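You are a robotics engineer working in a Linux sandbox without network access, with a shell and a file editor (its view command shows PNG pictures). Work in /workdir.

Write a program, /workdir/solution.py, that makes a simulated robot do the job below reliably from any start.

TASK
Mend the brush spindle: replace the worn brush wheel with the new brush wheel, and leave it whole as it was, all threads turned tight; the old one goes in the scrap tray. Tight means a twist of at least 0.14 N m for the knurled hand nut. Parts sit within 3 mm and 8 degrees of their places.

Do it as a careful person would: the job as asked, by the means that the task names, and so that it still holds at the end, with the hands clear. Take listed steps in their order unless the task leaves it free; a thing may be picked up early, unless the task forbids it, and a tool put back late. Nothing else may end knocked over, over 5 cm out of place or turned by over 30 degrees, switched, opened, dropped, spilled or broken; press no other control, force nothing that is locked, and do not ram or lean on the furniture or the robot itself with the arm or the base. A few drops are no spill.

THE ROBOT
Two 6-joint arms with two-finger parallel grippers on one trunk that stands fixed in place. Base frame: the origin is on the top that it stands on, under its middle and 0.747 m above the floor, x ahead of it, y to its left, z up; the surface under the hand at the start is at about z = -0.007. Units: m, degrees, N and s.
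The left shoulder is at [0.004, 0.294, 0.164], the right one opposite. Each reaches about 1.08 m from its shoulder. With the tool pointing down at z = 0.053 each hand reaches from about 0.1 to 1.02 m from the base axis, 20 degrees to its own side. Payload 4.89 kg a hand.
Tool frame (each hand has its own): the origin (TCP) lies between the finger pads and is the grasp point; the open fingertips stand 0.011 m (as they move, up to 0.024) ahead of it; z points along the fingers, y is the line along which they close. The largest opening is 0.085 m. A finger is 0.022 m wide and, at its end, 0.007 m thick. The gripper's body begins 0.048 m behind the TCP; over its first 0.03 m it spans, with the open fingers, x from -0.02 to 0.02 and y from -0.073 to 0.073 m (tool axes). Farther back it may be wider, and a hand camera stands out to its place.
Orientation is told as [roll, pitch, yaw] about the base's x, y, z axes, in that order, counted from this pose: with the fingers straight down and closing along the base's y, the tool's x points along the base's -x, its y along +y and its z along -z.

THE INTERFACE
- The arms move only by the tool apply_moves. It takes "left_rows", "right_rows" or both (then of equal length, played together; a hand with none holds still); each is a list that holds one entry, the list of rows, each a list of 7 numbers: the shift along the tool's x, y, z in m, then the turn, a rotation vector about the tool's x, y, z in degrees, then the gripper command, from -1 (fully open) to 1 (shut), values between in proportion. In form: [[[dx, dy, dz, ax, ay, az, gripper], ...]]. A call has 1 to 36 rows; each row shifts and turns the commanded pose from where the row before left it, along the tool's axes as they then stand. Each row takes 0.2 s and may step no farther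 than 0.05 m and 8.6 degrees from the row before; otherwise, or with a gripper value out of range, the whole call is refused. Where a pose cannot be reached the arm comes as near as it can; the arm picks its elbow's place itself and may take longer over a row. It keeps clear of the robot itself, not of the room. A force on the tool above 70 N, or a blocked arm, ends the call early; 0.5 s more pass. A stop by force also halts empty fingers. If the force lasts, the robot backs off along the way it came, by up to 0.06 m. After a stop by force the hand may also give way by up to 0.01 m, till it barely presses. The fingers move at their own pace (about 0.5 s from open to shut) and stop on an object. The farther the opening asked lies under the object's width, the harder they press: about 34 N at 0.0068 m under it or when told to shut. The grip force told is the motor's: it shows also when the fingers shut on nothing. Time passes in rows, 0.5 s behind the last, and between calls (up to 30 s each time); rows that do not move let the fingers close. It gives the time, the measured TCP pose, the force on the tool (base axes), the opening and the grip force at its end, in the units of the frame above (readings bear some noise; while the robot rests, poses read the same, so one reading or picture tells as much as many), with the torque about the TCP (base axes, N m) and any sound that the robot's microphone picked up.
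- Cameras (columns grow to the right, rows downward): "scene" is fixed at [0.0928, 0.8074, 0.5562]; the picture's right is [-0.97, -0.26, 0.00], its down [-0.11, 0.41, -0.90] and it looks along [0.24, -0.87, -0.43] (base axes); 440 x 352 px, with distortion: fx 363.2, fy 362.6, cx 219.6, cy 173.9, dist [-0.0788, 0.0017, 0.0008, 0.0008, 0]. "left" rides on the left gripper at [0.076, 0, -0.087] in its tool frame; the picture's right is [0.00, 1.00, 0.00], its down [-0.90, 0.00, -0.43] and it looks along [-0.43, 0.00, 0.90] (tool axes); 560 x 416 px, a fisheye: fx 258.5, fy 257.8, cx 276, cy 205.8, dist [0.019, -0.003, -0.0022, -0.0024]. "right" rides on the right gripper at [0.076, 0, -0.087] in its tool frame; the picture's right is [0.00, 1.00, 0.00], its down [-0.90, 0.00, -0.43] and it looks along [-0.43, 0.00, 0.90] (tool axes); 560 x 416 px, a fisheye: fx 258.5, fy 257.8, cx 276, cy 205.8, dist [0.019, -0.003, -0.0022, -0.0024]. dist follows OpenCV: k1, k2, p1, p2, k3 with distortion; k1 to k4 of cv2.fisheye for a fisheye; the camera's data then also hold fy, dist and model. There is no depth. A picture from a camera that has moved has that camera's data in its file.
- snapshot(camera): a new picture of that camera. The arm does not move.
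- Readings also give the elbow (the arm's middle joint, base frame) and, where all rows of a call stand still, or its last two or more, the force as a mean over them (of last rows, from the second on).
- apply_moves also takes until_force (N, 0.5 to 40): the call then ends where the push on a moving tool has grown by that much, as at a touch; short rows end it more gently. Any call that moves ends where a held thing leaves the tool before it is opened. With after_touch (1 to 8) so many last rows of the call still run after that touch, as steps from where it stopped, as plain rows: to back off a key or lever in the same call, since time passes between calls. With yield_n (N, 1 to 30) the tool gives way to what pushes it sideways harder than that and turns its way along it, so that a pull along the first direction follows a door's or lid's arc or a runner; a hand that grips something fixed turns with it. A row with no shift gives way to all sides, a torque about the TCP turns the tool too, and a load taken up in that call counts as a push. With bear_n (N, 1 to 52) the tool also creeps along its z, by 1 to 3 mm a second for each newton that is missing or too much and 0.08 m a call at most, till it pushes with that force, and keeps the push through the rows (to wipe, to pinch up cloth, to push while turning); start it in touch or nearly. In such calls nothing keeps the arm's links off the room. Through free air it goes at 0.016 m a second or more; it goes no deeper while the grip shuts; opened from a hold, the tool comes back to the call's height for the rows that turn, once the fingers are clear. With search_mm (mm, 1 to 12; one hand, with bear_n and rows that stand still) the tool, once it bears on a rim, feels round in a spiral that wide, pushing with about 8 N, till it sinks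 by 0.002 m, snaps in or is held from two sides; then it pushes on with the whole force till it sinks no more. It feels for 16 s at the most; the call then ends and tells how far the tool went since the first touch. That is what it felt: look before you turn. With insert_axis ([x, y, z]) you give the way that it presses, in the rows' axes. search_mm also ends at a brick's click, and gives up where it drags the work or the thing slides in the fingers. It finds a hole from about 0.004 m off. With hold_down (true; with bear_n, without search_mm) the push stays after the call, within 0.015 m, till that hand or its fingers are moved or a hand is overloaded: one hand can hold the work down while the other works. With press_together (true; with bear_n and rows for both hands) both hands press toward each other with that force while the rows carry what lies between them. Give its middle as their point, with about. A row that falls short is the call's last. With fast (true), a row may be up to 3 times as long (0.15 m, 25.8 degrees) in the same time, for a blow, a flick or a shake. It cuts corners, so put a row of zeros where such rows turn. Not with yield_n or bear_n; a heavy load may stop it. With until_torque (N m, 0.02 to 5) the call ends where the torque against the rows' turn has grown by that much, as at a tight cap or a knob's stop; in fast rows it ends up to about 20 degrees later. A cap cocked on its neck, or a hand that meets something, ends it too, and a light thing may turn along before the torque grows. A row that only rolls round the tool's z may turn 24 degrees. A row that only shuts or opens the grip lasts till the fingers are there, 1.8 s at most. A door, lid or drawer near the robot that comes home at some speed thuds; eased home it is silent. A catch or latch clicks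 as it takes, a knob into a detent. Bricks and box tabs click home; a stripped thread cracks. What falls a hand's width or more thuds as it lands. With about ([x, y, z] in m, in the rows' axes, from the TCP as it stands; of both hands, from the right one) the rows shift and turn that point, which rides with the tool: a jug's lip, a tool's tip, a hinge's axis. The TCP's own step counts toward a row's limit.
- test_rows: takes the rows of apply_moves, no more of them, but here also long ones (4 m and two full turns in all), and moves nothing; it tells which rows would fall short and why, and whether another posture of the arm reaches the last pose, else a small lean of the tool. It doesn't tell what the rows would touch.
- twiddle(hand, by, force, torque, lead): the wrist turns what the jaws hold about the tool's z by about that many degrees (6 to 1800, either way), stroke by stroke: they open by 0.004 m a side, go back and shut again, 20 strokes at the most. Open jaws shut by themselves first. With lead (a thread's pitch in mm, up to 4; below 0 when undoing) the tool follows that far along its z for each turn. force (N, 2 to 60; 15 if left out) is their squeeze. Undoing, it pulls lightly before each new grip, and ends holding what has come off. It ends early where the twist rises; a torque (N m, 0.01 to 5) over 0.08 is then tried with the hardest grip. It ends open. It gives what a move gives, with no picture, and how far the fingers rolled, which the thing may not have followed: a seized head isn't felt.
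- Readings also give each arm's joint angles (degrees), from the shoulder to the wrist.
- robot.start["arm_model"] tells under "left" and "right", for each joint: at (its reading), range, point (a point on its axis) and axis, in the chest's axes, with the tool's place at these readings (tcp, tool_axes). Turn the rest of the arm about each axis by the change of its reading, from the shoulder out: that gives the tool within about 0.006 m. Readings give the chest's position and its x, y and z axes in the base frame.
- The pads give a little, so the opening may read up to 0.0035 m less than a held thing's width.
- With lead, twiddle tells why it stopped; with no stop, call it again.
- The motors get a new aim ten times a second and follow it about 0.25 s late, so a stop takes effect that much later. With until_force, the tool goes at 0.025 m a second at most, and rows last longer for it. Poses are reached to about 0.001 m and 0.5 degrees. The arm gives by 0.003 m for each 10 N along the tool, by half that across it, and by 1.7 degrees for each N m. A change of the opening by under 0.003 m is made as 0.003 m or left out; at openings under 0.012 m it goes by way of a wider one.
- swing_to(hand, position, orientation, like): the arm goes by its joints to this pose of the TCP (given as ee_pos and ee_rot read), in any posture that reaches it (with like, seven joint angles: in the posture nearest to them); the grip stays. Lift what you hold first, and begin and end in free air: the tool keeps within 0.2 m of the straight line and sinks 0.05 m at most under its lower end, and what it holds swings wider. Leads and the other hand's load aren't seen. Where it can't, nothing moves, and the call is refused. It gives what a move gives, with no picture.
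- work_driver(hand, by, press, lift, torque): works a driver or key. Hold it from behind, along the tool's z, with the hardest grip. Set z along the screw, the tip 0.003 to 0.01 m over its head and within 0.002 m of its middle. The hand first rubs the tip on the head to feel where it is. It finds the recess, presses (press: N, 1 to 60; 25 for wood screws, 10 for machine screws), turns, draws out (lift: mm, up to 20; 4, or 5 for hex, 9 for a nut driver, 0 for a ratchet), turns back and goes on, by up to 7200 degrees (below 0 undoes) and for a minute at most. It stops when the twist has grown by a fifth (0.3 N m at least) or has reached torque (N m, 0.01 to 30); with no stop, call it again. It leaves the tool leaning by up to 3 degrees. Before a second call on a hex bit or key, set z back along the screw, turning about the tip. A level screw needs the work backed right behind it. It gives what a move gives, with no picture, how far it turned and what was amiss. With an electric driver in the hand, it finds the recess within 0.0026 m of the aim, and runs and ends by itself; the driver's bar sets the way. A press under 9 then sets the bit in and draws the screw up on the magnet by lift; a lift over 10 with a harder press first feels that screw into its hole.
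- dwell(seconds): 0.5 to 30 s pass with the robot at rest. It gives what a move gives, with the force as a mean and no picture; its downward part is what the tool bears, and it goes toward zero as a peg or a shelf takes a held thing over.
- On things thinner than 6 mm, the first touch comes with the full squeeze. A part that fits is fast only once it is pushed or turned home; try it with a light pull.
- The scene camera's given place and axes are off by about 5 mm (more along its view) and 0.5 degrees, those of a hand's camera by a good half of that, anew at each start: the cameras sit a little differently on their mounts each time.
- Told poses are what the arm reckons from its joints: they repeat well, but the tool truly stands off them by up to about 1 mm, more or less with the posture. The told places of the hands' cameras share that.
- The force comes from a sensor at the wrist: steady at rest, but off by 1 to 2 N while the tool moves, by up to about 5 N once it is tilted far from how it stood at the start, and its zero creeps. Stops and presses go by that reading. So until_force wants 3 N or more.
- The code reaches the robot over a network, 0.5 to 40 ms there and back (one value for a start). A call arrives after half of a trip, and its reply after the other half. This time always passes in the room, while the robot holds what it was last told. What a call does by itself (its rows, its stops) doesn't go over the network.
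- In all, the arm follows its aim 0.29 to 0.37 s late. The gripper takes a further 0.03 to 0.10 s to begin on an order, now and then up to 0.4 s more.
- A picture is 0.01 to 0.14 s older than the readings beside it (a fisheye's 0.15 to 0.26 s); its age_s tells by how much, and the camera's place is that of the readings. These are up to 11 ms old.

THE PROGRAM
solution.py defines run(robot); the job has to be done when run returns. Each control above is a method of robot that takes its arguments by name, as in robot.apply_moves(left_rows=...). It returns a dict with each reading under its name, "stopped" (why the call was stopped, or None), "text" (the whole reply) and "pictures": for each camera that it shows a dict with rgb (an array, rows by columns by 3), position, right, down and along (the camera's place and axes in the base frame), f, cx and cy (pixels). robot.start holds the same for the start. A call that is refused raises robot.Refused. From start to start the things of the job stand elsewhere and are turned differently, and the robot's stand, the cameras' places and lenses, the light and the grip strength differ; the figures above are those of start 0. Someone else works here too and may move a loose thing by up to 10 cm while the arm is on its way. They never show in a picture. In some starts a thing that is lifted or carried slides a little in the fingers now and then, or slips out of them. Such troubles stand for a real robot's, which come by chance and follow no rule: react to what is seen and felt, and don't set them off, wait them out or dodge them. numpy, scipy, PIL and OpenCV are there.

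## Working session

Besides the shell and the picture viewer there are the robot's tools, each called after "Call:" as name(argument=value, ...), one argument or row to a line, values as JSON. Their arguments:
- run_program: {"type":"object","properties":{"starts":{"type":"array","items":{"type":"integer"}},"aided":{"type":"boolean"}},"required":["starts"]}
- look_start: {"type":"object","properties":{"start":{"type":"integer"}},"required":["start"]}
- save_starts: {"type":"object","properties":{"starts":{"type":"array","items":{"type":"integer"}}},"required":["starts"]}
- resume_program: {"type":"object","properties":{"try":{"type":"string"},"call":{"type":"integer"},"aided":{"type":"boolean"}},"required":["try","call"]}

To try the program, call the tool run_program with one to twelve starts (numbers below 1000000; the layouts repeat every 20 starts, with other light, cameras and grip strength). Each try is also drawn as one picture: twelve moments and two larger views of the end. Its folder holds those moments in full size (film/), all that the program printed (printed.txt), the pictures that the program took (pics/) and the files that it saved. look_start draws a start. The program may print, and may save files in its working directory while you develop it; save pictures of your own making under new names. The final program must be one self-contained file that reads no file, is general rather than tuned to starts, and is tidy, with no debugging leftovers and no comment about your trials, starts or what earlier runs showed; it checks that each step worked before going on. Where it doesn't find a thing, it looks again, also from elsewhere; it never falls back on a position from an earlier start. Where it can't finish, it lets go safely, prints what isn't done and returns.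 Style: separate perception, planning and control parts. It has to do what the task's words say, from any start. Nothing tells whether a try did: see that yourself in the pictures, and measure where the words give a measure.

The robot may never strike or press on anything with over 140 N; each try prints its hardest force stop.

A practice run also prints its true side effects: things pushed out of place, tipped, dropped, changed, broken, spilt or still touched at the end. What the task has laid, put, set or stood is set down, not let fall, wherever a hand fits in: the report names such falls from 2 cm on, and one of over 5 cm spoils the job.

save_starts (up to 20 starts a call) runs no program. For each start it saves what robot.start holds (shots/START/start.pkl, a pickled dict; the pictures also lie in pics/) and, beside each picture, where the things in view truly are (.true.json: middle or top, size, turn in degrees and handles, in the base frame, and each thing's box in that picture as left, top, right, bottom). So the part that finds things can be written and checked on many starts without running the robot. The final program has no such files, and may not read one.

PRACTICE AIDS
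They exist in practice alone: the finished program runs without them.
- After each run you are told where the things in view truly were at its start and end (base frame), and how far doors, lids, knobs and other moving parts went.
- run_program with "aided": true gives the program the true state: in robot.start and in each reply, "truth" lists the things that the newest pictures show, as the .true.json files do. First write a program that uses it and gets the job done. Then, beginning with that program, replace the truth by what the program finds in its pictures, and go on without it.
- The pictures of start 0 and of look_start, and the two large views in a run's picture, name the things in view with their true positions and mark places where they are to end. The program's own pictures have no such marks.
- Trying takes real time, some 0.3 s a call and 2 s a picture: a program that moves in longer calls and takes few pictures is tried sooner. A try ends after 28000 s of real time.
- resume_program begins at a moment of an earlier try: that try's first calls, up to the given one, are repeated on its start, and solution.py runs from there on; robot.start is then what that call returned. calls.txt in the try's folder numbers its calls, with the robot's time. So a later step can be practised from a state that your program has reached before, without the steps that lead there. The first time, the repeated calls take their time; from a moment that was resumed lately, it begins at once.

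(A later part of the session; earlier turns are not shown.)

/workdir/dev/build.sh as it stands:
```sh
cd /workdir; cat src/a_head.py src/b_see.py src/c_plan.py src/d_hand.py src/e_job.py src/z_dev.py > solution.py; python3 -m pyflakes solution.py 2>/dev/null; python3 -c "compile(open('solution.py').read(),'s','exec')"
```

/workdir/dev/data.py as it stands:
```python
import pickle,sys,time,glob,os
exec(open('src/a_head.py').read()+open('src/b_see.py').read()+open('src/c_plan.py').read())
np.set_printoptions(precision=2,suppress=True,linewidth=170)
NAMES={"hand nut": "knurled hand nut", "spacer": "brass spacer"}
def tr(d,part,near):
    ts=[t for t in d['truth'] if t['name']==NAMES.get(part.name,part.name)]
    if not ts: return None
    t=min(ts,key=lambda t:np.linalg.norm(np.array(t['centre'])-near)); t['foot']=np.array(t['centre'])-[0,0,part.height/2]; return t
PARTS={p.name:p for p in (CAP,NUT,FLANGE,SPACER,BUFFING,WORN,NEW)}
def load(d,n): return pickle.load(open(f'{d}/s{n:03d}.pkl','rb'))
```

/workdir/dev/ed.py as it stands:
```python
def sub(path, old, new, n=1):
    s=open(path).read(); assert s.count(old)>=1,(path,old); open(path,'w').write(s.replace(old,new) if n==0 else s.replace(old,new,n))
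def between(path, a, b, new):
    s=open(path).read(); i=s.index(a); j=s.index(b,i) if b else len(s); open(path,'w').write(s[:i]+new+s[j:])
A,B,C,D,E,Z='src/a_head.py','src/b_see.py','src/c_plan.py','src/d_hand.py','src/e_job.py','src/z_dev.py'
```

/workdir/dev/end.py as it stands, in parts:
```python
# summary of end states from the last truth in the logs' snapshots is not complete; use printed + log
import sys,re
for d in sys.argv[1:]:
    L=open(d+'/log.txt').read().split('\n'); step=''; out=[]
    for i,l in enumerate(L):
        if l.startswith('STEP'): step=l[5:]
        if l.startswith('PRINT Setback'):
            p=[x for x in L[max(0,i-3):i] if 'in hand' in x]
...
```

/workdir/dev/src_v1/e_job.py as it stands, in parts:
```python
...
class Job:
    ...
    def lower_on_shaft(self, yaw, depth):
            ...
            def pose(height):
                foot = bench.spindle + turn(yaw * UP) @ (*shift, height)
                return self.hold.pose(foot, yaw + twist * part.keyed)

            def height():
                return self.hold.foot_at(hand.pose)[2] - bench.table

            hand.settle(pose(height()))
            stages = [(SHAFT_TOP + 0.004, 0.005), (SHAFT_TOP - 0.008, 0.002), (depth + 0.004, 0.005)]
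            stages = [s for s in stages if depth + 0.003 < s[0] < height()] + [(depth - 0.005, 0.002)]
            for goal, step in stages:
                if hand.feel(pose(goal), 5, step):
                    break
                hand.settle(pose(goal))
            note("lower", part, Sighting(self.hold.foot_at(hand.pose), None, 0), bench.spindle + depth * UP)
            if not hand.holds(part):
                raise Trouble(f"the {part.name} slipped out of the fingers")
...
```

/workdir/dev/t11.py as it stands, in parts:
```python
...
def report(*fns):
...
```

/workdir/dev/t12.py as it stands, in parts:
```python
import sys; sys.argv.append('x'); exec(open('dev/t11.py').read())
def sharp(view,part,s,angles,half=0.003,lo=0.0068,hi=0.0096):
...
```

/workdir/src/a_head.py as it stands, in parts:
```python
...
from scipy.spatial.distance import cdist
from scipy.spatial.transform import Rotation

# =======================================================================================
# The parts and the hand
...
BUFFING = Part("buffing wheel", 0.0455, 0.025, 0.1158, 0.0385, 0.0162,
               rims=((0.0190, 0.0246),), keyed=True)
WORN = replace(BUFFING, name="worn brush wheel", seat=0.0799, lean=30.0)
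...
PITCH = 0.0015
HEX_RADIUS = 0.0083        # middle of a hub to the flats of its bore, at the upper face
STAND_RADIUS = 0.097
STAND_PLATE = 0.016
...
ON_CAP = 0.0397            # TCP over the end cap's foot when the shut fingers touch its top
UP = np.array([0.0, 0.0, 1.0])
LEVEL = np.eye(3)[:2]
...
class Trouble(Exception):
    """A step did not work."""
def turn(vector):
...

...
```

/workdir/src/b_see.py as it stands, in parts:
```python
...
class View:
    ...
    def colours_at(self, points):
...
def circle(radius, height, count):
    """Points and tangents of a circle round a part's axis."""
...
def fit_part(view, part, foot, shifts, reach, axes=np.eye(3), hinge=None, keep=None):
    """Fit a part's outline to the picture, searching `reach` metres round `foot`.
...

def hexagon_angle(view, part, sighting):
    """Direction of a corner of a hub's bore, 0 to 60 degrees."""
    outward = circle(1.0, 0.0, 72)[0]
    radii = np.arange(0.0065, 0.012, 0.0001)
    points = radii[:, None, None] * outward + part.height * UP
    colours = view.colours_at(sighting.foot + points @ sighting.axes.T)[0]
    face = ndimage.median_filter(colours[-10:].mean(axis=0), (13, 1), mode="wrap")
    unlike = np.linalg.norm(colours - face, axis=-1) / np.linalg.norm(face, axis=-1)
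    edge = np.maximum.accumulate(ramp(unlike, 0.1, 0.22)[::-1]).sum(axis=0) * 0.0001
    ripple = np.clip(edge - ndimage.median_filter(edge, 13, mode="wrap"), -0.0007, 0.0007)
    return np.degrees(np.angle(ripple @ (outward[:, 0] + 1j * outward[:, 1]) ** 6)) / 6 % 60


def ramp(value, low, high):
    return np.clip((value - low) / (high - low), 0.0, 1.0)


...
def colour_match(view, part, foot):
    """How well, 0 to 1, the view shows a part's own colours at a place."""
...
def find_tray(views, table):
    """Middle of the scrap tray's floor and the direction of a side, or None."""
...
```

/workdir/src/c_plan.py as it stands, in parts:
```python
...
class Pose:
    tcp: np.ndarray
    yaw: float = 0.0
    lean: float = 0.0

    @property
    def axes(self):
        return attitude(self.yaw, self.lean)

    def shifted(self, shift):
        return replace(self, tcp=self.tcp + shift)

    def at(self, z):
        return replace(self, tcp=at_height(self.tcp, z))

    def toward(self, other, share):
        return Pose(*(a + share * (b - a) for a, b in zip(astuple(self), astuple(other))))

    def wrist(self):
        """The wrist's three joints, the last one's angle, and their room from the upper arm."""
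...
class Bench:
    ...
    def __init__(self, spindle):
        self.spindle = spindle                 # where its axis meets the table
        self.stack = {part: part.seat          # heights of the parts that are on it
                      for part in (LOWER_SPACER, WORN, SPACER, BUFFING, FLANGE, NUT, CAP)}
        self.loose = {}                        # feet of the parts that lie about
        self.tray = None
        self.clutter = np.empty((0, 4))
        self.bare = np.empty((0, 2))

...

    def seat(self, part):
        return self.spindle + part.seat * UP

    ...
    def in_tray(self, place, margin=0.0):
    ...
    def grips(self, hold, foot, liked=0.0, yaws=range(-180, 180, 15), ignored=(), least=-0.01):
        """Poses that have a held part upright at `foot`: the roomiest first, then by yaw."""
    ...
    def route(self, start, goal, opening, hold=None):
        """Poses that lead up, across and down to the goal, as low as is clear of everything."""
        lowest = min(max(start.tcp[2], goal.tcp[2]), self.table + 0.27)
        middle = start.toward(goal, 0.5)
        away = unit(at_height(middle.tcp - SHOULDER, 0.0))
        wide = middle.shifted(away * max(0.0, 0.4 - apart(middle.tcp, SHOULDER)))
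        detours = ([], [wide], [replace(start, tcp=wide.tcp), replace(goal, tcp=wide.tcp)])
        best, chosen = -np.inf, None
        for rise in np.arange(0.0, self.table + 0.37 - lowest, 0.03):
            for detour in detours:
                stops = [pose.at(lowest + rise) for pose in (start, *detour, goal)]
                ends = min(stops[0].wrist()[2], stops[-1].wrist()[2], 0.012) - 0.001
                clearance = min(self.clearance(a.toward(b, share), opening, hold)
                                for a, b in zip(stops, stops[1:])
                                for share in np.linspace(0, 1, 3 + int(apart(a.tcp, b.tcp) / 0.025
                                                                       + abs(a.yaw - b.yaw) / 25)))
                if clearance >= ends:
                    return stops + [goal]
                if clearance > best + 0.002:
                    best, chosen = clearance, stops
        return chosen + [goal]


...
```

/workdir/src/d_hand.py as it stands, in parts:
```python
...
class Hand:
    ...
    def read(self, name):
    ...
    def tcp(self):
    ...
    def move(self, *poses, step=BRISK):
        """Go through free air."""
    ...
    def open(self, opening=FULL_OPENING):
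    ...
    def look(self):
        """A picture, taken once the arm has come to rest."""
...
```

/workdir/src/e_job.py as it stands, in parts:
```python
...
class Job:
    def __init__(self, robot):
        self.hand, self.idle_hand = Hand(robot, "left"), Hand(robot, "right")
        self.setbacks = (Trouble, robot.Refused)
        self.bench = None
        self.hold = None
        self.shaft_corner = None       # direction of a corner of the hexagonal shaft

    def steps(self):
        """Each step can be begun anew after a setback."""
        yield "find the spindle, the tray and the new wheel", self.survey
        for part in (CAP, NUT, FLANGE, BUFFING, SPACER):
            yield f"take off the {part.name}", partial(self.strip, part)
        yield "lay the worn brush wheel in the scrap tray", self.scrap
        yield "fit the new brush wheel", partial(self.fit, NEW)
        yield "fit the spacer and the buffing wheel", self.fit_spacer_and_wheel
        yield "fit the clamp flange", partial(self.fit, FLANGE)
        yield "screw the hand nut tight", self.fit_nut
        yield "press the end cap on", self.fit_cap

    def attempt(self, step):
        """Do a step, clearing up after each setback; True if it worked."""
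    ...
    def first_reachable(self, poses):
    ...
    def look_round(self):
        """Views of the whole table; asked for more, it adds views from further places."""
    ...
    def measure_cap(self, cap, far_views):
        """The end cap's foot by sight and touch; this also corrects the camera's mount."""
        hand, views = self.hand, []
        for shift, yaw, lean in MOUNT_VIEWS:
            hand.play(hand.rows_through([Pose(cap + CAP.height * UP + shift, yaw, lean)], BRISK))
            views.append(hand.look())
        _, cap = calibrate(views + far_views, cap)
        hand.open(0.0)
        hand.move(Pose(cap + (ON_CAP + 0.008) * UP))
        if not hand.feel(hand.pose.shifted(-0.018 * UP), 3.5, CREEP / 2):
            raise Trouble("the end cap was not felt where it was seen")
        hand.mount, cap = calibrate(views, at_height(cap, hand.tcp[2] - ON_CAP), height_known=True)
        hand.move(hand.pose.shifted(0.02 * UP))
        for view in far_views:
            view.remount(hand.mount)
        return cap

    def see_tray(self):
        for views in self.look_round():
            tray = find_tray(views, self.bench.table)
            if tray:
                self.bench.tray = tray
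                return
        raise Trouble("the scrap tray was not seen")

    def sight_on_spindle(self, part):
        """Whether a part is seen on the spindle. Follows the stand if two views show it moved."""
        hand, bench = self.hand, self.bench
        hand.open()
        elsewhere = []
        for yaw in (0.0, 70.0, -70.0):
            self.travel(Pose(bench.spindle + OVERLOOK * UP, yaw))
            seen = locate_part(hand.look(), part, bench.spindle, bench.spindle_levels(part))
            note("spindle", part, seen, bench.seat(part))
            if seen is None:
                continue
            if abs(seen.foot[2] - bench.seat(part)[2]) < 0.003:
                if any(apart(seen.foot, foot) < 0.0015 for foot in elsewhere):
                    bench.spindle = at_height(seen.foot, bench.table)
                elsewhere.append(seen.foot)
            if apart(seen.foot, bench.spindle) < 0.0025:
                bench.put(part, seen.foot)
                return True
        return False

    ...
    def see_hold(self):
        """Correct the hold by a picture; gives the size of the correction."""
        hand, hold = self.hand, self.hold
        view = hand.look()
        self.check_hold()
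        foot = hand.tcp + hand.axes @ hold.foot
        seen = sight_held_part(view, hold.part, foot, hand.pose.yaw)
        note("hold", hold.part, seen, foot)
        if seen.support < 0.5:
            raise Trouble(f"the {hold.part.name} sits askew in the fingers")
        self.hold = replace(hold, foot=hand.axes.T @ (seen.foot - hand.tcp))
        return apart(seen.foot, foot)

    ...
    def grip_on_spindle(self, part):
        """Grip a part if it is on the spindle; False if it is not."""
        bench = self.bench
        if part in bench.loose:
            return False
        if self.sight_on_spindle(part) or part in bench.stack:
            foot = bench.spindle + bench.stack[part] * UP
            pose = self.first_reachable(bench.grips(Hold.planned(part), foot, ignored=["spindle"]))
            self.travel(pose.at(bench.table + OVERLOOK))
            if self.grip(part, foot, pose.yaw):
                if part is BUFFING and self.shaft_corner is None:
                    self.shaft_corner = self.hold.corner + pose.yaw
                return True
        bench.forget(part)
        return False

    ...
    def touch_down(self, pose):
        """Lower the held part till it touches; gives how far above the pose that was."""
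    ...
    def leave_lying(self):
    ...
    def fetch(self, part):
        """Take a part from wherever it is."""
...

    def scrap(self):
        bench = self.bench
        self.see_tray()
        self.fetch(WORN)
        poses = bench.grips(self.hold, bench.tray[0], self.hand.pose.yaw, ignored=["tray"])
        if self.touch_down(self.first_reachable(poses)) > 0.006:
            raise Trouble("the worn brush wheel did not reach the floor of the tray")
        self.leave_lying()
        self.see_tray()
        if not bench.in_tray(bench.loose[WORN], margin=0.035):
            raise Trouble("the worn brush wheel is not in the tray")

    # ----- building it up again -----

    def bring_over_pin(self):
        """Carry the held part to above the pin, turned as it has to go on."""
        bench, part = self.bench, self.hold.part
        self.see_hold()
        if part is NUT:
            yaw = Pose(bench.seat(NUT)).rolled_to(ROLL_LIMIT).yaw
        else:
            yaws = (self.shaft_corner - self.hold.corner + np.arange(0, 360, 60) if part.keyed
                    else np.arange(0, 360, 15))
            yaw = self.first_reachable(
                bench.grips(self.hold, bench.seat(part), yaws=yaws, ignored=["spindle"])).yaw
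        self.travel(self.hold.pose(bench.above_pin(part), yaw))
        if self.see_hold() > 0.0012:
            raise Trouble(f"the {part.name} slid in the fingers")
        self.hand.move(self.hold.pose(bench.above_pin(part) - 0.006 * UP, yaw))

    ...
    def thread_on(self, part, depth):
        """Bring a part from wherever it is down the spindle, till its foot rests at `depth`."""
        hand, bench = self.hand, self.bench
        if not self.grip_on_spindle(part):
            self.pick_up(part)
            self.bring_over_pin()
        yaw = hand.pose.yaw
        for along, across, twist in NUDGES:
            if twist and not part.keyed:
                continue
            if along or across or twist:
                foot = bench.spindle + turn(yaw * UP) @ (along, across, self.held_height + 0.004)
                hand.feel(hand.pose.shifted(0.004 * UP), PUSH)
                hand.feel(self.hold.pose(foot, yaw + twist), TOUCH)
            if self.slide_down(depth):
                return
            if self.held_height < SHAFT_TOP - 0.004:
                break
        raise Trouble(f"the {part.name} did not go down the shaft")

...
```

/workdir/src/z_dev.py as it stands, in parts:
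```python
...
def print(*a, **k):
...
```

```bash
cd /workdir; cp -r src dev/src_v2; python3 - <<'E'
exec(open('dev/ed.py').read())
sub(A,"HEX_RADIUS = 0.0083        # middle of a hub to the flats of its bore, at the upper face\n","")
between(B,"def hexagon_angle","def ramp",'''def rough_corner(view, top):
    """Direction of a corner of the bore in a hub's top, from the ripple of its edge."""
    outward = circle(1.0, 0.0, 72)[0]
    radii = np.arange(0.0065, 0.012, 0.0001)
    colours = view.colours_at(top + radii[:, None, None] * outward)[0]
    face = ndimage.median_filter(colours[-10:].mean(axis=0), (13, 1), mode="wrap")
    unlike = np.linalg.norm(colours - face, axis=-1) / np.linalg.norm(face, axis=-1)
    edge = np.maximum.accumulate(ramp(unlike, 0.1, 0.22)[::-1]).sum(axis=0) * 0.0001
    ripple = np.clip(edge - ndimage.median_filter(edge, 13, mode="wrap"), -0.0007, 0.0007)
    return np.degrees(np.angle(ripple @ (outward[:, 0] + 1j * outward[:, 1]) ** 6)) / 6


def bore_corner(view, wheel, foot):
    """Direction of a corner of a wheel's bore, from the slant of its six flats."""
    top = fit_part(view, wheel, foot, LEVEL, 0.002).foot + wheel.height * UP
    corner = rough_corner(view, top)
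    radii = np.arange(0.007, 0.0096, 0.0002)[:, None, None, None]
    spans = np.linspace(-0.0026, 0.0026, 27)[:, None, None]
    for _ in range(2):
        outward = circle(1.0, 0.0, 6)[0] @ turn((corner + 30) * UP).T
        colours = view.colours_at(top + radii * outward + spans * np.cross(UP, outward))[0]
        across, along = np.gradient(colours, axis=(0, 1))
        squares = (across + 1j * along) ** 2
        flats = squares.sum(axis=(0, 1, 3)) / (np.abs(squares).sum(axis=(0, 1, 3)) + 1e-9)
        slants = np.degrees(np.angle(flats)) / 2
        weights = (np.abs(slants) < 15) / (1.01 - np.abs(flats)) ** 2 + 1e-6
        corner += np.average(slants, weights=weights)
    return corner


''')
sub(C,'''    def toward(self''','''    def raised(self, z):
        """The pose at height z, or as near under it as the arm reaches."""
        pose, least = self.at(z), min(self.wrist()[2], 0.008) - 1e-6
        while pose.tcp[2] > self.tcp[2] + 0.005 and pose.wrist()[2] < least:
            pose = pose.shifted(-0.005 * UP)
        return pose

    def toward(self''')
sub(C,"stops = [pose.at(lowest + rise) for pose","stops = [pose.raised(lowest + rise) for pose")
sub(C,'''        self.tray = None
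''','''        self.corners = {}                      # of the wheels' bores, as they first sat
        self.tray = None
''')
sub(C,'''    def seat(self, part):''','''    @property
    def shaft_corner(self):
        """Direction of a corner of the hexagonal shaft."""
        return circmean(list(self.corners.values()), high=60.0)

    def seat(self, part):''')
sub(A,"from scipy.spatial.transform import Rotation\n","from scipy.spatial.transform import Rotation\nfrom scipy.stats import circmean\n")
sub(E,"        self.shaft_corner = None       # direction of a corner of the hexagonal shaft\n","")
sub(E,'''        hand.open(0.0)
        hand.move(Pose(cap + (ON_CAP + 0.008) * UP))
''','''        hand.move(Pose(cap + (ON_CAP + 0.008) * UP))
        hand.open(0.0)
''')
sub(E,'''            view = hand.look()
            corner = hexagon_angle(view, part, fit_part(view, part, foot, LEVEL, 0.002))
            hold = replace(hold, corner=corner - yaw)
''','''            hold = replace(hold, corner=bore_corner(hand.look(), part, foot) - yaw)
''')
sub(E,'''                if part is BUFFING and self.shaft_corner is None:
                    self.shaft_corner = self.hold.corner + pose.yaw
''','''                if part in (BUFFING, WORN):
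                    bench.corners.setdefault(part, self.hold.corner + pose.yaw)
''')
sub(E,"(self.shaft_corner - self.hold.corner","(bench.shaft_corner - self.hold.corner")
sub(E,"SHAFT_TOP - 0.004","SHAFT_TOP - 0.008")
between(E,"    def see_tray","    def sight_on_spindle",'''    def see_tray(self):
        """Find the tray anew; True if the worn wheel is seen to lie in it."""
        bench = self.bench
        for views in self.look_round():
            tray = find_tray(views, bench.table)
            if tray:
                bench.tray = tray
                foot = bench.loose.get(WORN)
                return (foot is not None and bench.in_tray(foot, margin=0.035)
                        and any(colour_match(view, WORN, foot) > 0.25 for view in views))
        raise Trouble("the scrap tray was not seen")

''')
between(E,"    def scrap(self)","    # ----- building",'''    def scrap(self):
        """Lay the worn wheel in the tray, till it is seen to lie there."""
        bench = self.bench
        for _ in range(3):
            if self.see_tray():
                return
            self.fetch(WORN)
            poses = bench.grips(self.hold, bench.tray[0], self.hand.pose.yaw, ignored=["tray"])
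            if self.touch_down(self.first_reachable(poses)) > 0.006:
                raise Trouble("the worn brush wheel did not reach the floor of the tray")
            self.leave_lying()
        raise Trouble("the worn brush wheel is not in the tray")

''')
sub(E,'''        yield "press the end cap on", self.fit_cap
''','''        yield "press the end cap on", self.fit_cap
        yield "make sure that the worn brush wheel is still in the tray", self.scrap
''')
E
sh dev/build.sh; cat > dev/t14.py <<'E'
import sys; sys.argv.append('x'); exec(open('dev/t11.py').read())
report(lambda v,p,s:bore_corner(v,p,s.foot))
print(circmean([-1.,61.5],high=60.),circmean([-31.,28],high=60.))
E
python3 dev/t14.py; python3 -c "import scipy;print(scipy.__version__)"
```

```text
buffing grip_sp          16  -0.5±1.4 max  3.3
buffing grip_tab         15  -0.1±0.9 max  1.9
buffing see_hold_sp      15  -0.2±2.1 max  4.7
buffing see_hold_tab     15   0.4±1.9 max  5.0
buffing sight_loose_tab  32   0.0±0.9 max  2.0
new bru grip_tab         14   0.2±1.1 max  2.4
new bru see_hold_sp      16   0.3±2.4 max  6.0
new bru see_hold_tab     19   0.3±1.5 max  3.7
new bru sight_loose_tab  20  -0.2±0.8 max  1.8
worn br grip_sp          14  -0.9±1.3 max  2.8
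worn br grip_tab          8  -0.4±0.6 max  1.0
worn br sight_loose_tab  32   0.0±0.9 max  2.5
0.2499999999999989 28.5
1.16.1
```

```bash
cd /workdir; python3 dev/end.py runs/025* runs/023* | cut -c1-150
```

```text
025_start20 
   screw the hand nut tight: the hand nut slid in the fingers  in hand [-0.6 -0.9 3.9] t0
025_start21 
   find the spindle, the tray and the new wheel: the held thing left the tool 
   find the spindle, the tray and the new wheel: the held thing left the tool 
025_start23 new8 buf28 end4
   lay the worn brush wheel in the scrap tray: the held thing left the tool  in hand [9.5 12.9 -194.4] t0
   lay the worn brush wheel in the scrap tray: the held thing left the tool  in hand [8.5 2.1 -68.8] t0
025_start24 buf5
025_start26 new4
025_start27 
   lay the worn brush wheel in the scrap tray: the arm fell short of its goal 
   lay the worn brush wheel in the scrap tray: the arm fell short of its goal 
   lay the worn brush wheel in the scrap tray: the arm fell short of its goal 
   lay the worn brush wheel in the scrap tray: the arm fell short of its goal 
   lay the worn brush wheel in the scrap tray: the arm fell short of its goal 
   lay the worn brush wheel in the scrap tray: the arm fell short of its goal 
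   lay the worn brush wheel in the scrap tray: the arm fell short of its goal 
   lay the worn brush wheel in the scrap tray: the arm fell short of its goal 
025_start28 new60 new59 buf26 buf26 buf16 han14 han14
   lay the worn brush wheel in the scrap tray: the worn brush wheel slipped in the fingers  in hand [-0.5 -0.1 -41.2] t0
   fit the new brush wheel: the held thing left the tool  in hand [-3.2 2.0 -57.7] t0
   fit the new brush wheel: the new brush wheel did not go down the shaft  in hand [-1.1 -0.2 -0.9] t3
   fit the new brush wheel: the held thing left the tool  in hand [-0.4 -0.2 -182.0] t0
025_start30 
025_start31 buf28
025_start32 buf7
025_start33 
   fit the clamp flange: the clamp flange slid in the fingers  in hand [-1.0 -0.2 -5.8] t1
025_start34 
   take off the spacer: the spacer slipped in the fingers  in hand [0.3 0.5 -83.6] t0
023_start15 
023_start2 new3 han14
   lay the worn brush wheel in the scrap tray: the arm fell short of its goal 
   fit the new brush wheel: the held thing left the tool  in hand [3.4 4.2 -110.1] t0
023_start5 new64 new64 new64 new64 buf28 buf28 buf28 buf28
   fit the clamp flange: the held thing left the tool  in hand [13.1 -130.3 -187.1] t4
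023_start9 new44 end4
   fit the spacer and the buffing wheel: the held thing left the tool  in hand [1.1 -2.8 -140.4] t179
```

Call:
run_program(
  starts=[27,35,36,37,38,39,40,41,42,43,44,45],
  aided=true,
)

```text
start 27: the program ran to its end; ended at 615 s after 388 calls; force stops 0; side effects: none; picture: runs/026_start27/film.png
truly, at the start (base frame, m): spindle stand middle [0.32, -0.024, 0.078], turned -33.0 degrees; black brush wheel middle [0.32, -0.024, 0.047], turned -33.0 degrees; new brush wheel middle [0.333, 0.199, 0.003], turned 66.0 degrees; buffing wheel middle [0.32, -0.024, 0.119], turned -33.0 degrees; clamp flange middle [0.32, -0.024, 0.136], turned -33.0 degrees; knurled hand nut middle [0.32, -0.024, 0.148], turned -33.0 degrees; end cap middle [0.32, -0.024, 0.166], turned -33.0 degrees; worn brush wheel middle [0.32, -0.024, 0.083], turned -33.0 degrees; scrap tray inside top [0.364, -0.239, -0.006], turned -112.0 degrees; bearing oil bottle cap middle [0.71, -0.491, 0.11], turned -90.0 degrees; leaflet middle [0.575, 0.013, 0.123], turned -89.0 degrees; bearing oil bottle middle [0.71, -0.491, 0.053], turned -90.0 degrees; spindle grease tin lid middle [0.66, -0.581, 0.013], turned -75.0 degrees; spindle grease tin middle [0.66, -0.581, 0.004], turned -75.0 degrees; scrap tray middle [0.364, -0.239, 0.001], turned -112.0 degrees
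truly, at the end (base frame, m): spindle stand middle [0.32, -0.024, 0.078], turned -33.0 degrees; black brush wheel middle [0.32, -0.024, 0.047], turned -33.0 degrees; new brush wheel middle [0.32, -0.023, 0.083], turned 87.0 degrees; buffing wheel middle [0.32, -0.024, 0.119], turned -32.0 degrees; clamp flange middle [0.32, -0.024, 0.136], turned -153.0 degrees; knurled hand nut middle [0.32, -0.024, 0.148], turned 175.0 degrees; end cap middle [0.32, -0.024, 0.166], turned -63.0 degrees; worn brush wheel middle [0.365, -0.236, 0.007], turned -93.0 degrees; scrap tray inside top [0.364, -0.239, -0.006], turned -112.0 degrees; leaflet middle [0.575, 0.013, 0.123], turned -89.0 degrees
388 The spindle is mended and the worn wheel lies in the scrap tray.
388 robot 615.1 s, real 689 s, calls 388

start 35: the program ran to its end; ended at 613 s after 401 calls; force stops 0; side effects: none; picture: runs/026_start35/film.png
truly, at the start (base frame, m): spindle stand middle [0.391, 0.118, 0.079], turned -127.0 degrees; black brush wheel middle [0.391, 0.118, 0.047], turned -127.0 degrees; new brush wheel middle [0.21, 0.276, 0.004], turned -130.0 degrees; buffing wheel middle [0.391, 0.118, 0.119], turned -127.0 degrees; clamp flange middle [0.391, 0.118, 0.136], turned -127.0 degrees; knurled hand nut middle [0.391, 0.118, 0.149], turned -127.0 degrees; end cap middle [0.391, 0.118, 0.167], turned -127.0 degrees; worn brush wheel middle [0.391, 0.118, 0.083], turned -127.0 degrees; scrap tray inside top [0.422, -0.086, -0.005], turned -108.0 degrees; leaflet middle [0.661, -0.025, 0.124], turned -96.0 degrees; scrap tray middle [0.422, -0.086, 0.002], turned -108.0 degrees
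truly, at the end (base frame, m): spindle stand middle [0.391, 0.118, 0.079], turned -127.0 degrees; black brush wheel middle [0.391, 0.118, 0.047], turned -128.0 degrees; new brush wheel middle [0.392, 0.118, 0.083], turned -131.0 degrees; buffing wheel middle [0.392, 0.118, 0.119], turned -126.0 degrees; clamp flange middle [0.392, 0.117, 0.136], turned -128.0 degrees; knurled hand nut middle [0.391, 0.118, 0.149], turned -154.0 degrees; end cap middle [0.391, 0.118, 0.167], turned -126.0 degrees; worn brush wheel middle [0.422, -0.083, 0.008], turned -98.0 degrees; scrap tray inside top [0.422, -0.086, -0.005], turned -108.0 degrees; scrap tray middle [0.422, -0.086, 0.002], turned -108.0 degrees
401 The spindle is mended and the worn wheel lies in the scrap tray.
401 robot 613.0 s, real 689 s, calls 401

start 36: the program ran to its end; ended at 712 s after 496 calls; force stops 0; side effects: none; picture: runs/026_start36/film.png
truly, at the start (base frame, m): spindle stand middle [0.355, 0.084, 0.085], turned -139.0 degrees; black brush wheel middle [0.355, 0.084, 0.053], turned -139.0 degrees; new brush wheel middle [0.463, 0.252, 0.009], turned 138.0 degrees; buffing wheel middle [0.355, 0.084, 0.125], turned -139.0 degrees; clamp flange middle [0.355, 0.084, 0.142], turned -139.0 degrees; knurled hand nut middle [0.355, 0.084, 0.154], turned -139.0 degrees; end cap middle [0.355, 0.084, 0.173], turned -139.0 degrees; worn brush wheel middle [0.355, 0.084, 0.089], turned -139.0 degrees; scrap tray inside top [0.344, -0.127, 0.001], turned -137.0 degrees; leaflet middle [0.679, -0.06, 0.129], turned -98.0 degrees; scrap tray middle [0.344, -0.127, 0.008], turned -137.0 degrees
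truly, at the end (base frame, m): spindle stand middle [0.355, 0.084, 0.085], turned -139.0 degrees; black brush wheel middle [0.355, 0.084, 0.053], turned -139.0 degrees; new brush wheel middle [0.356, 0.084, 0.089], turned 158.0 degrees; buffing wheel middle [0.356, 0.083, 0.125], turned -140.0 degrees; clamp flange middle [0.356, 0.084, 0.142], turned 134.0 degrees; knurled hand nut middle [0.355, 0.084, 0.154], turned -116.0 degrees; end cap middle [0.355, 0.084, 0.173], turned -139.0 degrees; worn brush wheel middle [0.342, -0.123, 0.013], turned -138.0 degrees; scrap tray inside top [0.344, -0.127, 0.001], turned -137.0 degrees; scrap tray middle [0.344, -0.127, 0.008], turned -137.0 degrees
123 Setback: stopped in row 6 (left hand): the held thing left the tool; the commanded pose is now the measured one
199 Setback: the spacer slipped out of the fingers
335 Setback: stopped in row 6 (left hand): the held thing left the tool; the commanded pose is now the measured one
496 The spindle is mended and the worn wheel lies in the scrap tray.
496 robot 712.1 s, real 769 s, calls 496

start 37: the program ran to its end; ended at 664 s after 437 calls; force stops 0; side effects: none; picture: runs/026_start37/film.png
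truly, at the start (base frame, m): spindle stand middle [0.377, 0.262, 0.084], turned -33.0 degrees; black brush wheel middle [0.377, 0.261, 0.053], turned -33.0 degrees; new brush wheel middle [0.222, 0.479, 0.009], turned 164.0 degrees; buffing wheel middle [0.377, 0.261, 0.125], turned -33.0 degrees; clamp flange middle [0.377, 0.261, 0.142], turned -33.0 degrees; knurled hand nut middle [0.377, 0.262, 0.154], turned -33.0 degrees; end cap middle [0.377, 0.262, 0.172], turned -33.0 degrees; worn brush wheel middle [0.377, 0.261, 0.089], turned -33.0 degrees; scrap tray inside top [0.344, 0.015, 0.001], turned -107.0 degrees; scrap tray middle [0.344, 0.015, 0.008], turned -107.0 degrees; spares box lid middle [0.562, 0.814, 0.063], turned -78.0 degrees; spares box middle [0.562, 0.814, 0.035], turned -78.0 degrees; leaflet middle [0.607, 0.303, 0.129], turned -75.0 degrees
truly, at the end (base frame, m): spindle stand middle [0.377, 0.262, 0.084], turned -33.0 degrees; black brush wheel middle [0.377, 0.262, 0.053], turned -33.0 degrees; new brush wheel middle [0.378, 0.262, 0.089], turned 146.0 degrees; buffing wheel middle [0.378, 0.262, 0.125], turned -33.0 degrees; clamp flange middle [0.378, 0.262, 0.142], turned -45.0 degrees; knurled hand nut middle [0.377, 0.262, 0.154], turned 5.0 degrees; end cap middle [0.377, 0.262, 0.172], turned -32.0 degrees; worn brush wheel middle [0.347, 0.017, 0.013], turned -33.0 degrees; scrap tray inside top [0.344, 0.015, 0.001], turned -107.0 degrees; scrap tray middle [0.344, 0.015, 0.008], turned -107.0 degrees
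249 Setback: stopped in row 5 (left hand): the held thing left the tool; the commanded pose is now the measured one
314 Setback: stopped in row 6 (left hand): the held thing left the tool; the commanded pose is now the measured one
437 The spindle is mended and the worn wheel lies in the scrap tray.
437 robot 663.5 s, real 741 s, calls 437

start 38: the program ran to its end; ended at 598 s after 388 calls; force stops 0; side effects: none; picture: runs/026_start38/film.png
truly, at the start (base frame, m): spindle stand middle [0.339, 0.157, 0.082], turned -83.0 degrees; black brush wheel middle [0.339, 0.157, 0.05], turned -83.0 degrees; new brush wheel middle [0.472, 0.031, 0.006], turned -172.0 degrees; buffing wheel middle [0.339, 0.157, 0.122], turned -83.0 degrees; clamp flange middle [0.339, 0.157, 0.139], turned -83.0 degrees; knurled hand nut middle [0.339, 0.157, 0.152], turned -83.0 degrees; end cap middle [0.339, 0.157, 0.17], turned -83.0 degrees; worn brush wheel middle [0.339, 0.157, 0.086], turned -83.0 degrees; scrap tray inside top [0.265, -0.061, -0.002], turned -113.0 degrees
truly, at the end (base frame, m): spindle stand middle [0.339, 0.157, 0.082], turned -83.0 degrees; black brush wheel middle [0.339, 0.157, 0.05], turned -83.0 degrees; new brush wheel middle [0.339, 0.157, 0.086], turned -139.0 degrees; buffing wheel middle [0.339, 0.157, 0.122], turned -85.0 degrees; clamp flange middle [0.339, 0.157, 0.139], turned -8.0 degrees; knurled hand nut middle [0.339, 0.157, 0.152], turned 132.0 degrees; end cap middle [0.339, 0.157, 0.17], turned -79.0 degrees; worn brush wheel middle [0.266, -0.06, 0.01], turned -82.0 degrees; scrap tray inside top [0.265, -0.061, -0.002], turned -113.0 degrees; scrap tray middle [0.265, -0.061, 0.005], turned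 -113.0 degrees
388 The spindle is mended and the worn wheel lies in the scrap tray.
388 robot 597.9 s, real 688 s, calls 388

start 39: the program ran to its end; ended at 694 s after 457 calls; force stops 0; side effects: none; picture: runs/026_start39/film.png
truly, at the start (base frame, m): spindle stand middle [0.443, 0.301, 0.087], turned -52.0 degrees; black brush wheel middle [0.443, 0.301, 0.056], turned -52.0 degrees; new brush wheel middle [0.197, 0.19, 0.012], turned 151.0 degrees; buffing wheel middle [0.443, 0.301, 0.127], turned -52.0 degrees; clamp flange middle [0.443, 0.301, 0.144], turned -52.0 degrees; knurled hand nut middle [0.443, 0.301, 0.157], turned -52.0 degrees; end cap middle [0.443, 0.301, 0.175], turned -52.0 degrees; worn brush wheel middle [0.443, 0.301, 0.091], turned -52.0 degrees; scrap tray inside top [0.387, 0.001, 0.003], turned -91.0 degrees; leaflet middle [0.681, 0.172, 0.132], turned -81.0 degrees; scrap tray middle [0.387, 0.001, 0.01], turned -91.0 degrees
truly, at the end (base frame, m): spindle stand middle [0.443, 0.301, 0.087], turned -52.0 degrees; black brush wheel middle [0.443, 0.301, 0.056], turned -52.0 degrees; new brush wheel middle [0.444, 0.301, 0.092], turned 128.0 degrees; brass spacer middle [0.684, 0.671, 0.014], turned 35.0 degrees; buffing wheel middle [0.369, 0.499, 0.012], turned -52.0 degrees; clamp flange middle [0.49, 0.14, 0.004], turned 38.0 degrees; knurled hand nut middle [0.47, 0.46, 0.006], turned 47.0 degrees; end cap middle [0.35, 0.18, 0.007], turned -8.0 degrees; worn brush wheel middle [0.388, 0.003, 0.016], turned -48.0 degrees; scrap tray inside top [0.387, 0.001, 0.003], turned -91.0 degrees; leaflet middle [0.681, 0.172, 0.132], turned -81.0 degrees; scrap tray middle [0.387, 0.001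, 0.01], turned -91.0 degrees
223 Setback: stopped in row 16 (left hand): the held thing left the tool; the commanded pose is now the measured one
269 Setback: the spacer slid in the fingers
276 Setback: stopped in row 21 (left hand): the held thing left the tool; the commanded pose is now the measured one
304 Setback: the spacer was not found where it can be gripped
334 Setback: the spacer was not found where it can be gripped
364 Setback: the spacer was not found where it can be gripped
394 Setback: the spacer was not found where it can be gripped
424 Setback: the spacer was not found where it can be gripped
454 Setback: the spacer was not found where it can be gripped
457 Not done: fit the spacer and the buffing wheel; fit the clamp flange; screw the hand nut tight; press the end cap on; make sure th
457 robot 693.5 s, real 583 s, calls 457

start 40: the program ran to its end; ended at 605 s after 391 calls; force stops 0; side effects: none; picture: runs/026_start40/film.png
truly, at the start (base frame, m): spindle stand middle [0.351, -0.022, 0.081], turned -117.0 degrees; black brush wheel middle [0.351, -0.022, 0.05], turned -117.0 degrees; new brush wheel middle [0.365, 0.243, 0.006], turned -32.0 degrees; buffing wheel middle [0.351, -0.022, 0.122], turned -117.0 degrees; clamp flange middle [0.351, -0.022, 0.139], turned -117.0 degrees; knurled hand nut middle [0.351, -0.022, 0.151], turned -117.0 degrees; end cap middle [0.351, -0.022, 0.169], turned -117.0 degrees; worn brush wheel middle [0.351, -0.022, 0.086], turned -117.0 degrees; scrap tray inside top [0.218, -0.216, -0.003], turned -108.0 degrees; leaflet middle [0.559, -0.055, 0.126], turned -105.0 degrees; spares box lid middle [0.763, 0.4, 0.06], turned -97.0 degrees
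truly, at the end (base frame, m): spindle stand middle [0.351, -0.022, 0.081], turned -117.0 degrees; black brush wheel middle [0.351, -0.022, 0.05], turned -117.0 degrees; new brush wheel middle [0.351, -0.023, 0.086], turned -62.0 degrees; buffing wheel middle [0.351, -0.023, 0.122], turned -118.0 degrees; clamp flange middle [0.351, -0.023, 0.139], turned -177.0 degrees; knurled hand nut middle [0.351, -0.022, 0.151], turned -142.0 degrees; end cap middle [0.351, -0.022, 0.169], turned -130.0 degrees; worn brush wheel middle [0.221, -0.22, 0.01], turned -117.0 degrees; scrap tray inside top [0.218, -0.216, -0.003], turned -108.0 degrees; leaflet middle [0.559, -0.055, 0.126], turned -105.0 degrees
391 The spindle is mended and the worn wheel lies in the scrap tray.
391 robot 605.0 s, real 698 s, calls 391

start 41: the program ran to its end; ended at 673 s after 436 calls; force stops 0; side effects: none; picture: runs/026_start41/film.png
truly, at the start (base frame, m): spindle stand middle [0.43, 0.059, 0.087], turned -142.0 degrees; black brush wheel middle [0.43, 0.059, 0.055], turned -142.0 degrees; new brush wheel middle [0.227, 0.304, 0.011], turned -107.0 degrees; buffing wheel middle [0.43, 0.059, 0.127], turned -142.0 degrees; clamp flange middle [0.43, 0.059, 0.144], turned -142.0 degrees; knurled hand nut middle [0.43, 0.059, 0.156], turned -142.0 degrees; end cap middle [0.43, 0.059, 0.175], turned -142.0 degrees; worn brush wheel middle [0.43, 0.059, 0.091], turned -142.0 degrees; scrap tray inside top [0.469, -0.144, 0.003], turned -67.0 degrees; leaflet middle [0.65, 0.148, 0.131], turned -74.0 degrees; bearing oil bottle cap middle [0.785, -0.361, 0.118], turned -80.0 degrees; scrap tray middle [0.469, -0.144, 0.01], turned -67.0 degrees
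truly, at the end (base frame, m): spindle stand middle [0.43, 0.059, 0.087], turned -142.0 degrees; black brush wheel middle [0.43, 0.059, 0.055], turned -142.0 degrees; new brush wheel middle [0.43, 0.059, 0.091], turned -82.0 degrees; buffing wheel middle [0.43, 0.059, 0.127], turned -143.0 degrees; clamp flange middle [0.43, 0.059, 0.144], turned -157.0 degrees; knurled hand nut middle [0.43, 0.059, 0.156], turned 45.0 degrees; end cap middle [0.43, 0.059, 0.175], turned -144.0 degrees; worn brush wheel middle [0.471, -0.149, 0.015], turned -172.0 degrees; scrap tray inside top [0.469, -0.144, 0.003], turned -67.0 degrees
229 Setback: the new brush wheel did not go down the shaft
234 Setback: the new brush wheel slipped out of the fingers
436 The spindle is mended and the worn wheel lies in the scrap tray.
436 robot 672.7 s, real 727 s, calls 436

start 42: the program ran to its end; ended at 621 s after 405 calls; force stops 0; side effects: none; picture: runs/026_start42/film.png
truly, at the start (base frame, m): spindle stand middle [0.209, 0.055, 0.082], turned -79.0 degrees; black brush wheel middle [0.209, 0.055, 0.051], turned -79.0 degrees; new brush wheel middle [0.337, 0.188, 0.007], turned 160.0 degrees; buffing wheel middle [0.209, 0.055, 0.122], turned -79.0 degrees; clamp flange middle [0.209, 0.055, 0.139], turned -79.0 degrees; knurled hand nut middle [0.209, 0.055, 0.152], turned -79.0 degrees; end cap middle [0.209, 0.055, 0.17], turned -79.0 degrees; worn brush wheel middle [0.209, 0.055, 0.087], turned -79.0 degrees; scrap tray inside top [0.33, -0.124, -0.002], turned -105.0 degrees; leaflet middle [0.589, 0.084, 0.127], turned -80.0 degrees; scrap tray middle [0.33, -0.124, 0.005], turned -105.0 degrees; bearing oil bottle cap middle [0.668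, -0.387, 0.114], turned -84.0 degrees
truly, at the end (base frame, m): spindle stand middle [0.209, 0.055, 0.082], turned -79.0 degrees; black brush wheel middle [0.209, 0.055, 0.051], turned -79.0 degrees; new brush wheel middle [0.209, 0.055, 0.087], turned 165.0 degrees; buffing wheel middle [0.209, 0.055, 0.122], turned -136.0 degrees; clamp flange middle [0.209, 0.055, 0.139], turned -79.0 degrees; knurled hand nut middle [0.209, 0.055, 0.152], turned 68.0 degrees; end cap middle [0.209, 0.055, 0.17], turned -110.0 degrees; worn brush wheel middle [0.33, -0.119, 0.011], turned -77.0 degrees; scrap tray inside top [0.33, -0.124, -0.002], turned -105.0 degrees; scrap tray middle [0.33, -0.124, 0.005], turned -105.0 degrees; leaflet middle [0.589, 0.084, 0.127], turned -80.0 degrees
405 The spindle is mended and the worn wheel lies in the scrap tray.
405 robot 620.7 s, real 725 s, calls 405

start 43: the program ran to its end; ended at 650 s after 443 calls; force stops 0; side effects: none; picture: runs/026_start43/film.png
truly, at the start (base frame, m): spindle stand middle [0.254, 0.073, 0.086], turned -109.0 degrees; black brush wheel middle [0.254, 0.073, 0.054], turned -109.0 degrees; new brush wheel middle [0.386, 0.28, 0.01], turned -131.0 degrees; buffing wheel middle [0.254, 0.073, 0.126], turned -109.0 degrees; clamp flange middle [0.254, 0.073, 0.143], turned -109.0 degrees; knurled hand nut middle [0.254, 0.073, 0.155], turned -109.0 degrees; end cap middle [0.254, 0.073, 0.174], turned -109.0 degrees; worn brush wheel middle [0.254, 0.073, 0.09], turned -109.0 degrees; scrap tray inside top [0.153, -0.15, 0.002], turned -80.0 degrees; leaflet middle [0.616, 0.117, 0.13], turned -98.0 degrees
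truly, at the end (base frame, m): spindle stand middle [0.254, 0.073, 0.086], turned -109.0 degrees; black brush wheel middle [0.254, 0.072, 0.054], turned -109.0 degrees; new brush wheel middle [0.254, 0.073, 0.09], turned -110.0 degrees; buffing wheel middle [0.254, 0.073, 0.126], turned -111.0 degrees; clamp flange middle [0.254, 0.072, 0.143], turned -106.0 degrees; knurled hand nut middle [0.254, 0.073, 0.155], turned 114.0 degrees; end cap middle [0.254, 0.073, 0.174], turned -111.0 degrees; worn brush wheel middle [0.156, -0.148, 0.014], turned -108.0 degrees; scrap tray inside top [0.153, -0.15, 0.002], turned -80.0 degrees
120 Setback: the clamp flange slipped in the fingers
276 Setback: stopped in row 5 (left hand): the held thing left the tool; the commanded pose is now the measured one
443 The spindle is mended and the worn wheel lies in the scrap tray.
443 robot 649.5 s, real 731 s, calls 443

start 44: the program ran to its end; ended at 608 s after 390 calls; force stops 0; side effects: none; picture: runs/026_start44/film.png
truly, at the start (base frame, m): spindle stand middle [0.254, 0.011, 0.083], turned -93.0 degrees; black brush wheel middle [0.254, 0.011, 0.052], turned -93.0 degrees; new brush wheel middle [0.292, 0.171, 0.008], turned -135.0 degrees; buffing wheel middle [0.254, 0.011, 0.123], turned -93.0 degrees; clamp flange middle [0.254, 0.011, 0.14], turned -93.0 degrees; knurled hand nut middle [0.254, 0.011, 0.153], turned -92.0 degrees; end cap middle [0.254, 0.011, 0.171], turned -93.0 degrees; worn brush wheel middle [0.254, 0.011, 0.088], turned -93.0 degrees; scrap tray inside top [0.235, -0.205, -0.001], turned -135.0 degrees; bearing oil bottle cap middle [0.536, -0.537, 0.115], turned -103.0 degrees; leaflet middle [0.596,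 0.004, 0.128], turned -89.0 degrees; bearing oil bottle middle [0.536, -0.537, 0.058], turned -103.0 degrees
truly, at the end (base frame, m): spindle stand middle [0.254, 0.011, 0.083], turned -93.0 degrees; black brush wheel middle [0.254, 0.012, 0.052], turned -93.0 degrees; new brush wheel middle [0.255, 0.012, 0.088], turned -154.0 degrees; buffing wheel middle [0.255, 0.011, 0.123], turned -93.0 degrees; clamp flange middle [0.255, 0.011, 0.14], turned -93.0 degrees; knurled hand nut middle [0.254, 0.011, 0.153], turned -98.0 degrees; end cap middle [0.254, 0.011, 0.171], turned 70.0 degrees; worn brush wheel middle [0.234, -0.203, 0.012], turned -93.0 degrees; scrap tray inside top [0.235, -0.205, -0.001], turned -135.0 degrees; leaflet middle [0.596, 0.004, 0.128], turned -89.0 degrees
390 The spindle is mended and the worn wheel lies in the scrap tray.
390 robot 608.2 s, real 687 s, calls 390

start 45: the program ran to its end; ended at 647 s after 420 calls; force stops 0; side effects: none; picture: runs/026_start45/film.png
truly, at the start (base frame, m): spindle stand middle [0.235, 0.122, 0.079], turned -81.0 degrees; black brush wheel middle [0.235, 0.122, 0.047], turned -81.0 degrees; new brush wheel middle [0.275, 0.292, 0.003], turned -82.0 degrees; buffing wheel middle [0.235, 0.122, 0.119], turned -81.0 degrees; clamp flange middle [0.235, 0.122, 0.136], turned -81.0 degrees; knurled hand nut middle [0.235, 0.122, 0.148], turned -81.0 degrees; end cap middle [0.235, 0.122, 0.167], turned -81.0 degrees; worn brush wheel middle [0.235, 0.122, 0.083], turned -81.0 degrees; scrap tray inside top [0.19, -0.107, -0.005], turned -78.0 degrees; leaflet middle [0.521, 0.227, 0.123], turned -68.0 degrees; spares box lid middle [0.523, 0.682, 0.057],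 turned -78.0 degrees
truly, at the end (base frame, m): spindle stand middle [0.235, 0.122, 0.079], turned -81.0 degrees; black brush wheel middle [0.235, 0.122, 0.047], turned -81.0 degrees; new brush wheel middle [0.235, 0.122, 0.083], turned -80.0 degrees; buffing wheel middle [0.235, 0.122, 0.119], turned -80.0 degrees; clamp flange middle [0.235, 0.123, 0.136], turned -81.0 degrees; knurled hand nut middle [0.235, 0.122, 0.148], turned -99.0 degrees; end cap middle [0.235, 0.122, 0.167], turned -79.0 degrees; worn brush wheel middle [0.19, -0.1, 0.007], turned -81.0 degrees; scrap tray inside top [0.19, -0.107, -0.005], turned -78.0 degrees; scrap tray middle [0.19, -0.107, 0.002], turned -78.0 degrees; leaflet middle [0.521, 0.227, 0.123], turned -68.0 degrees
247 Setback: the spacer slid in the fingers
420 The spindle is mended and the worn wheel lies in the scrap tray.
420 robot 646.6 s, real 729 s, calls 420
```

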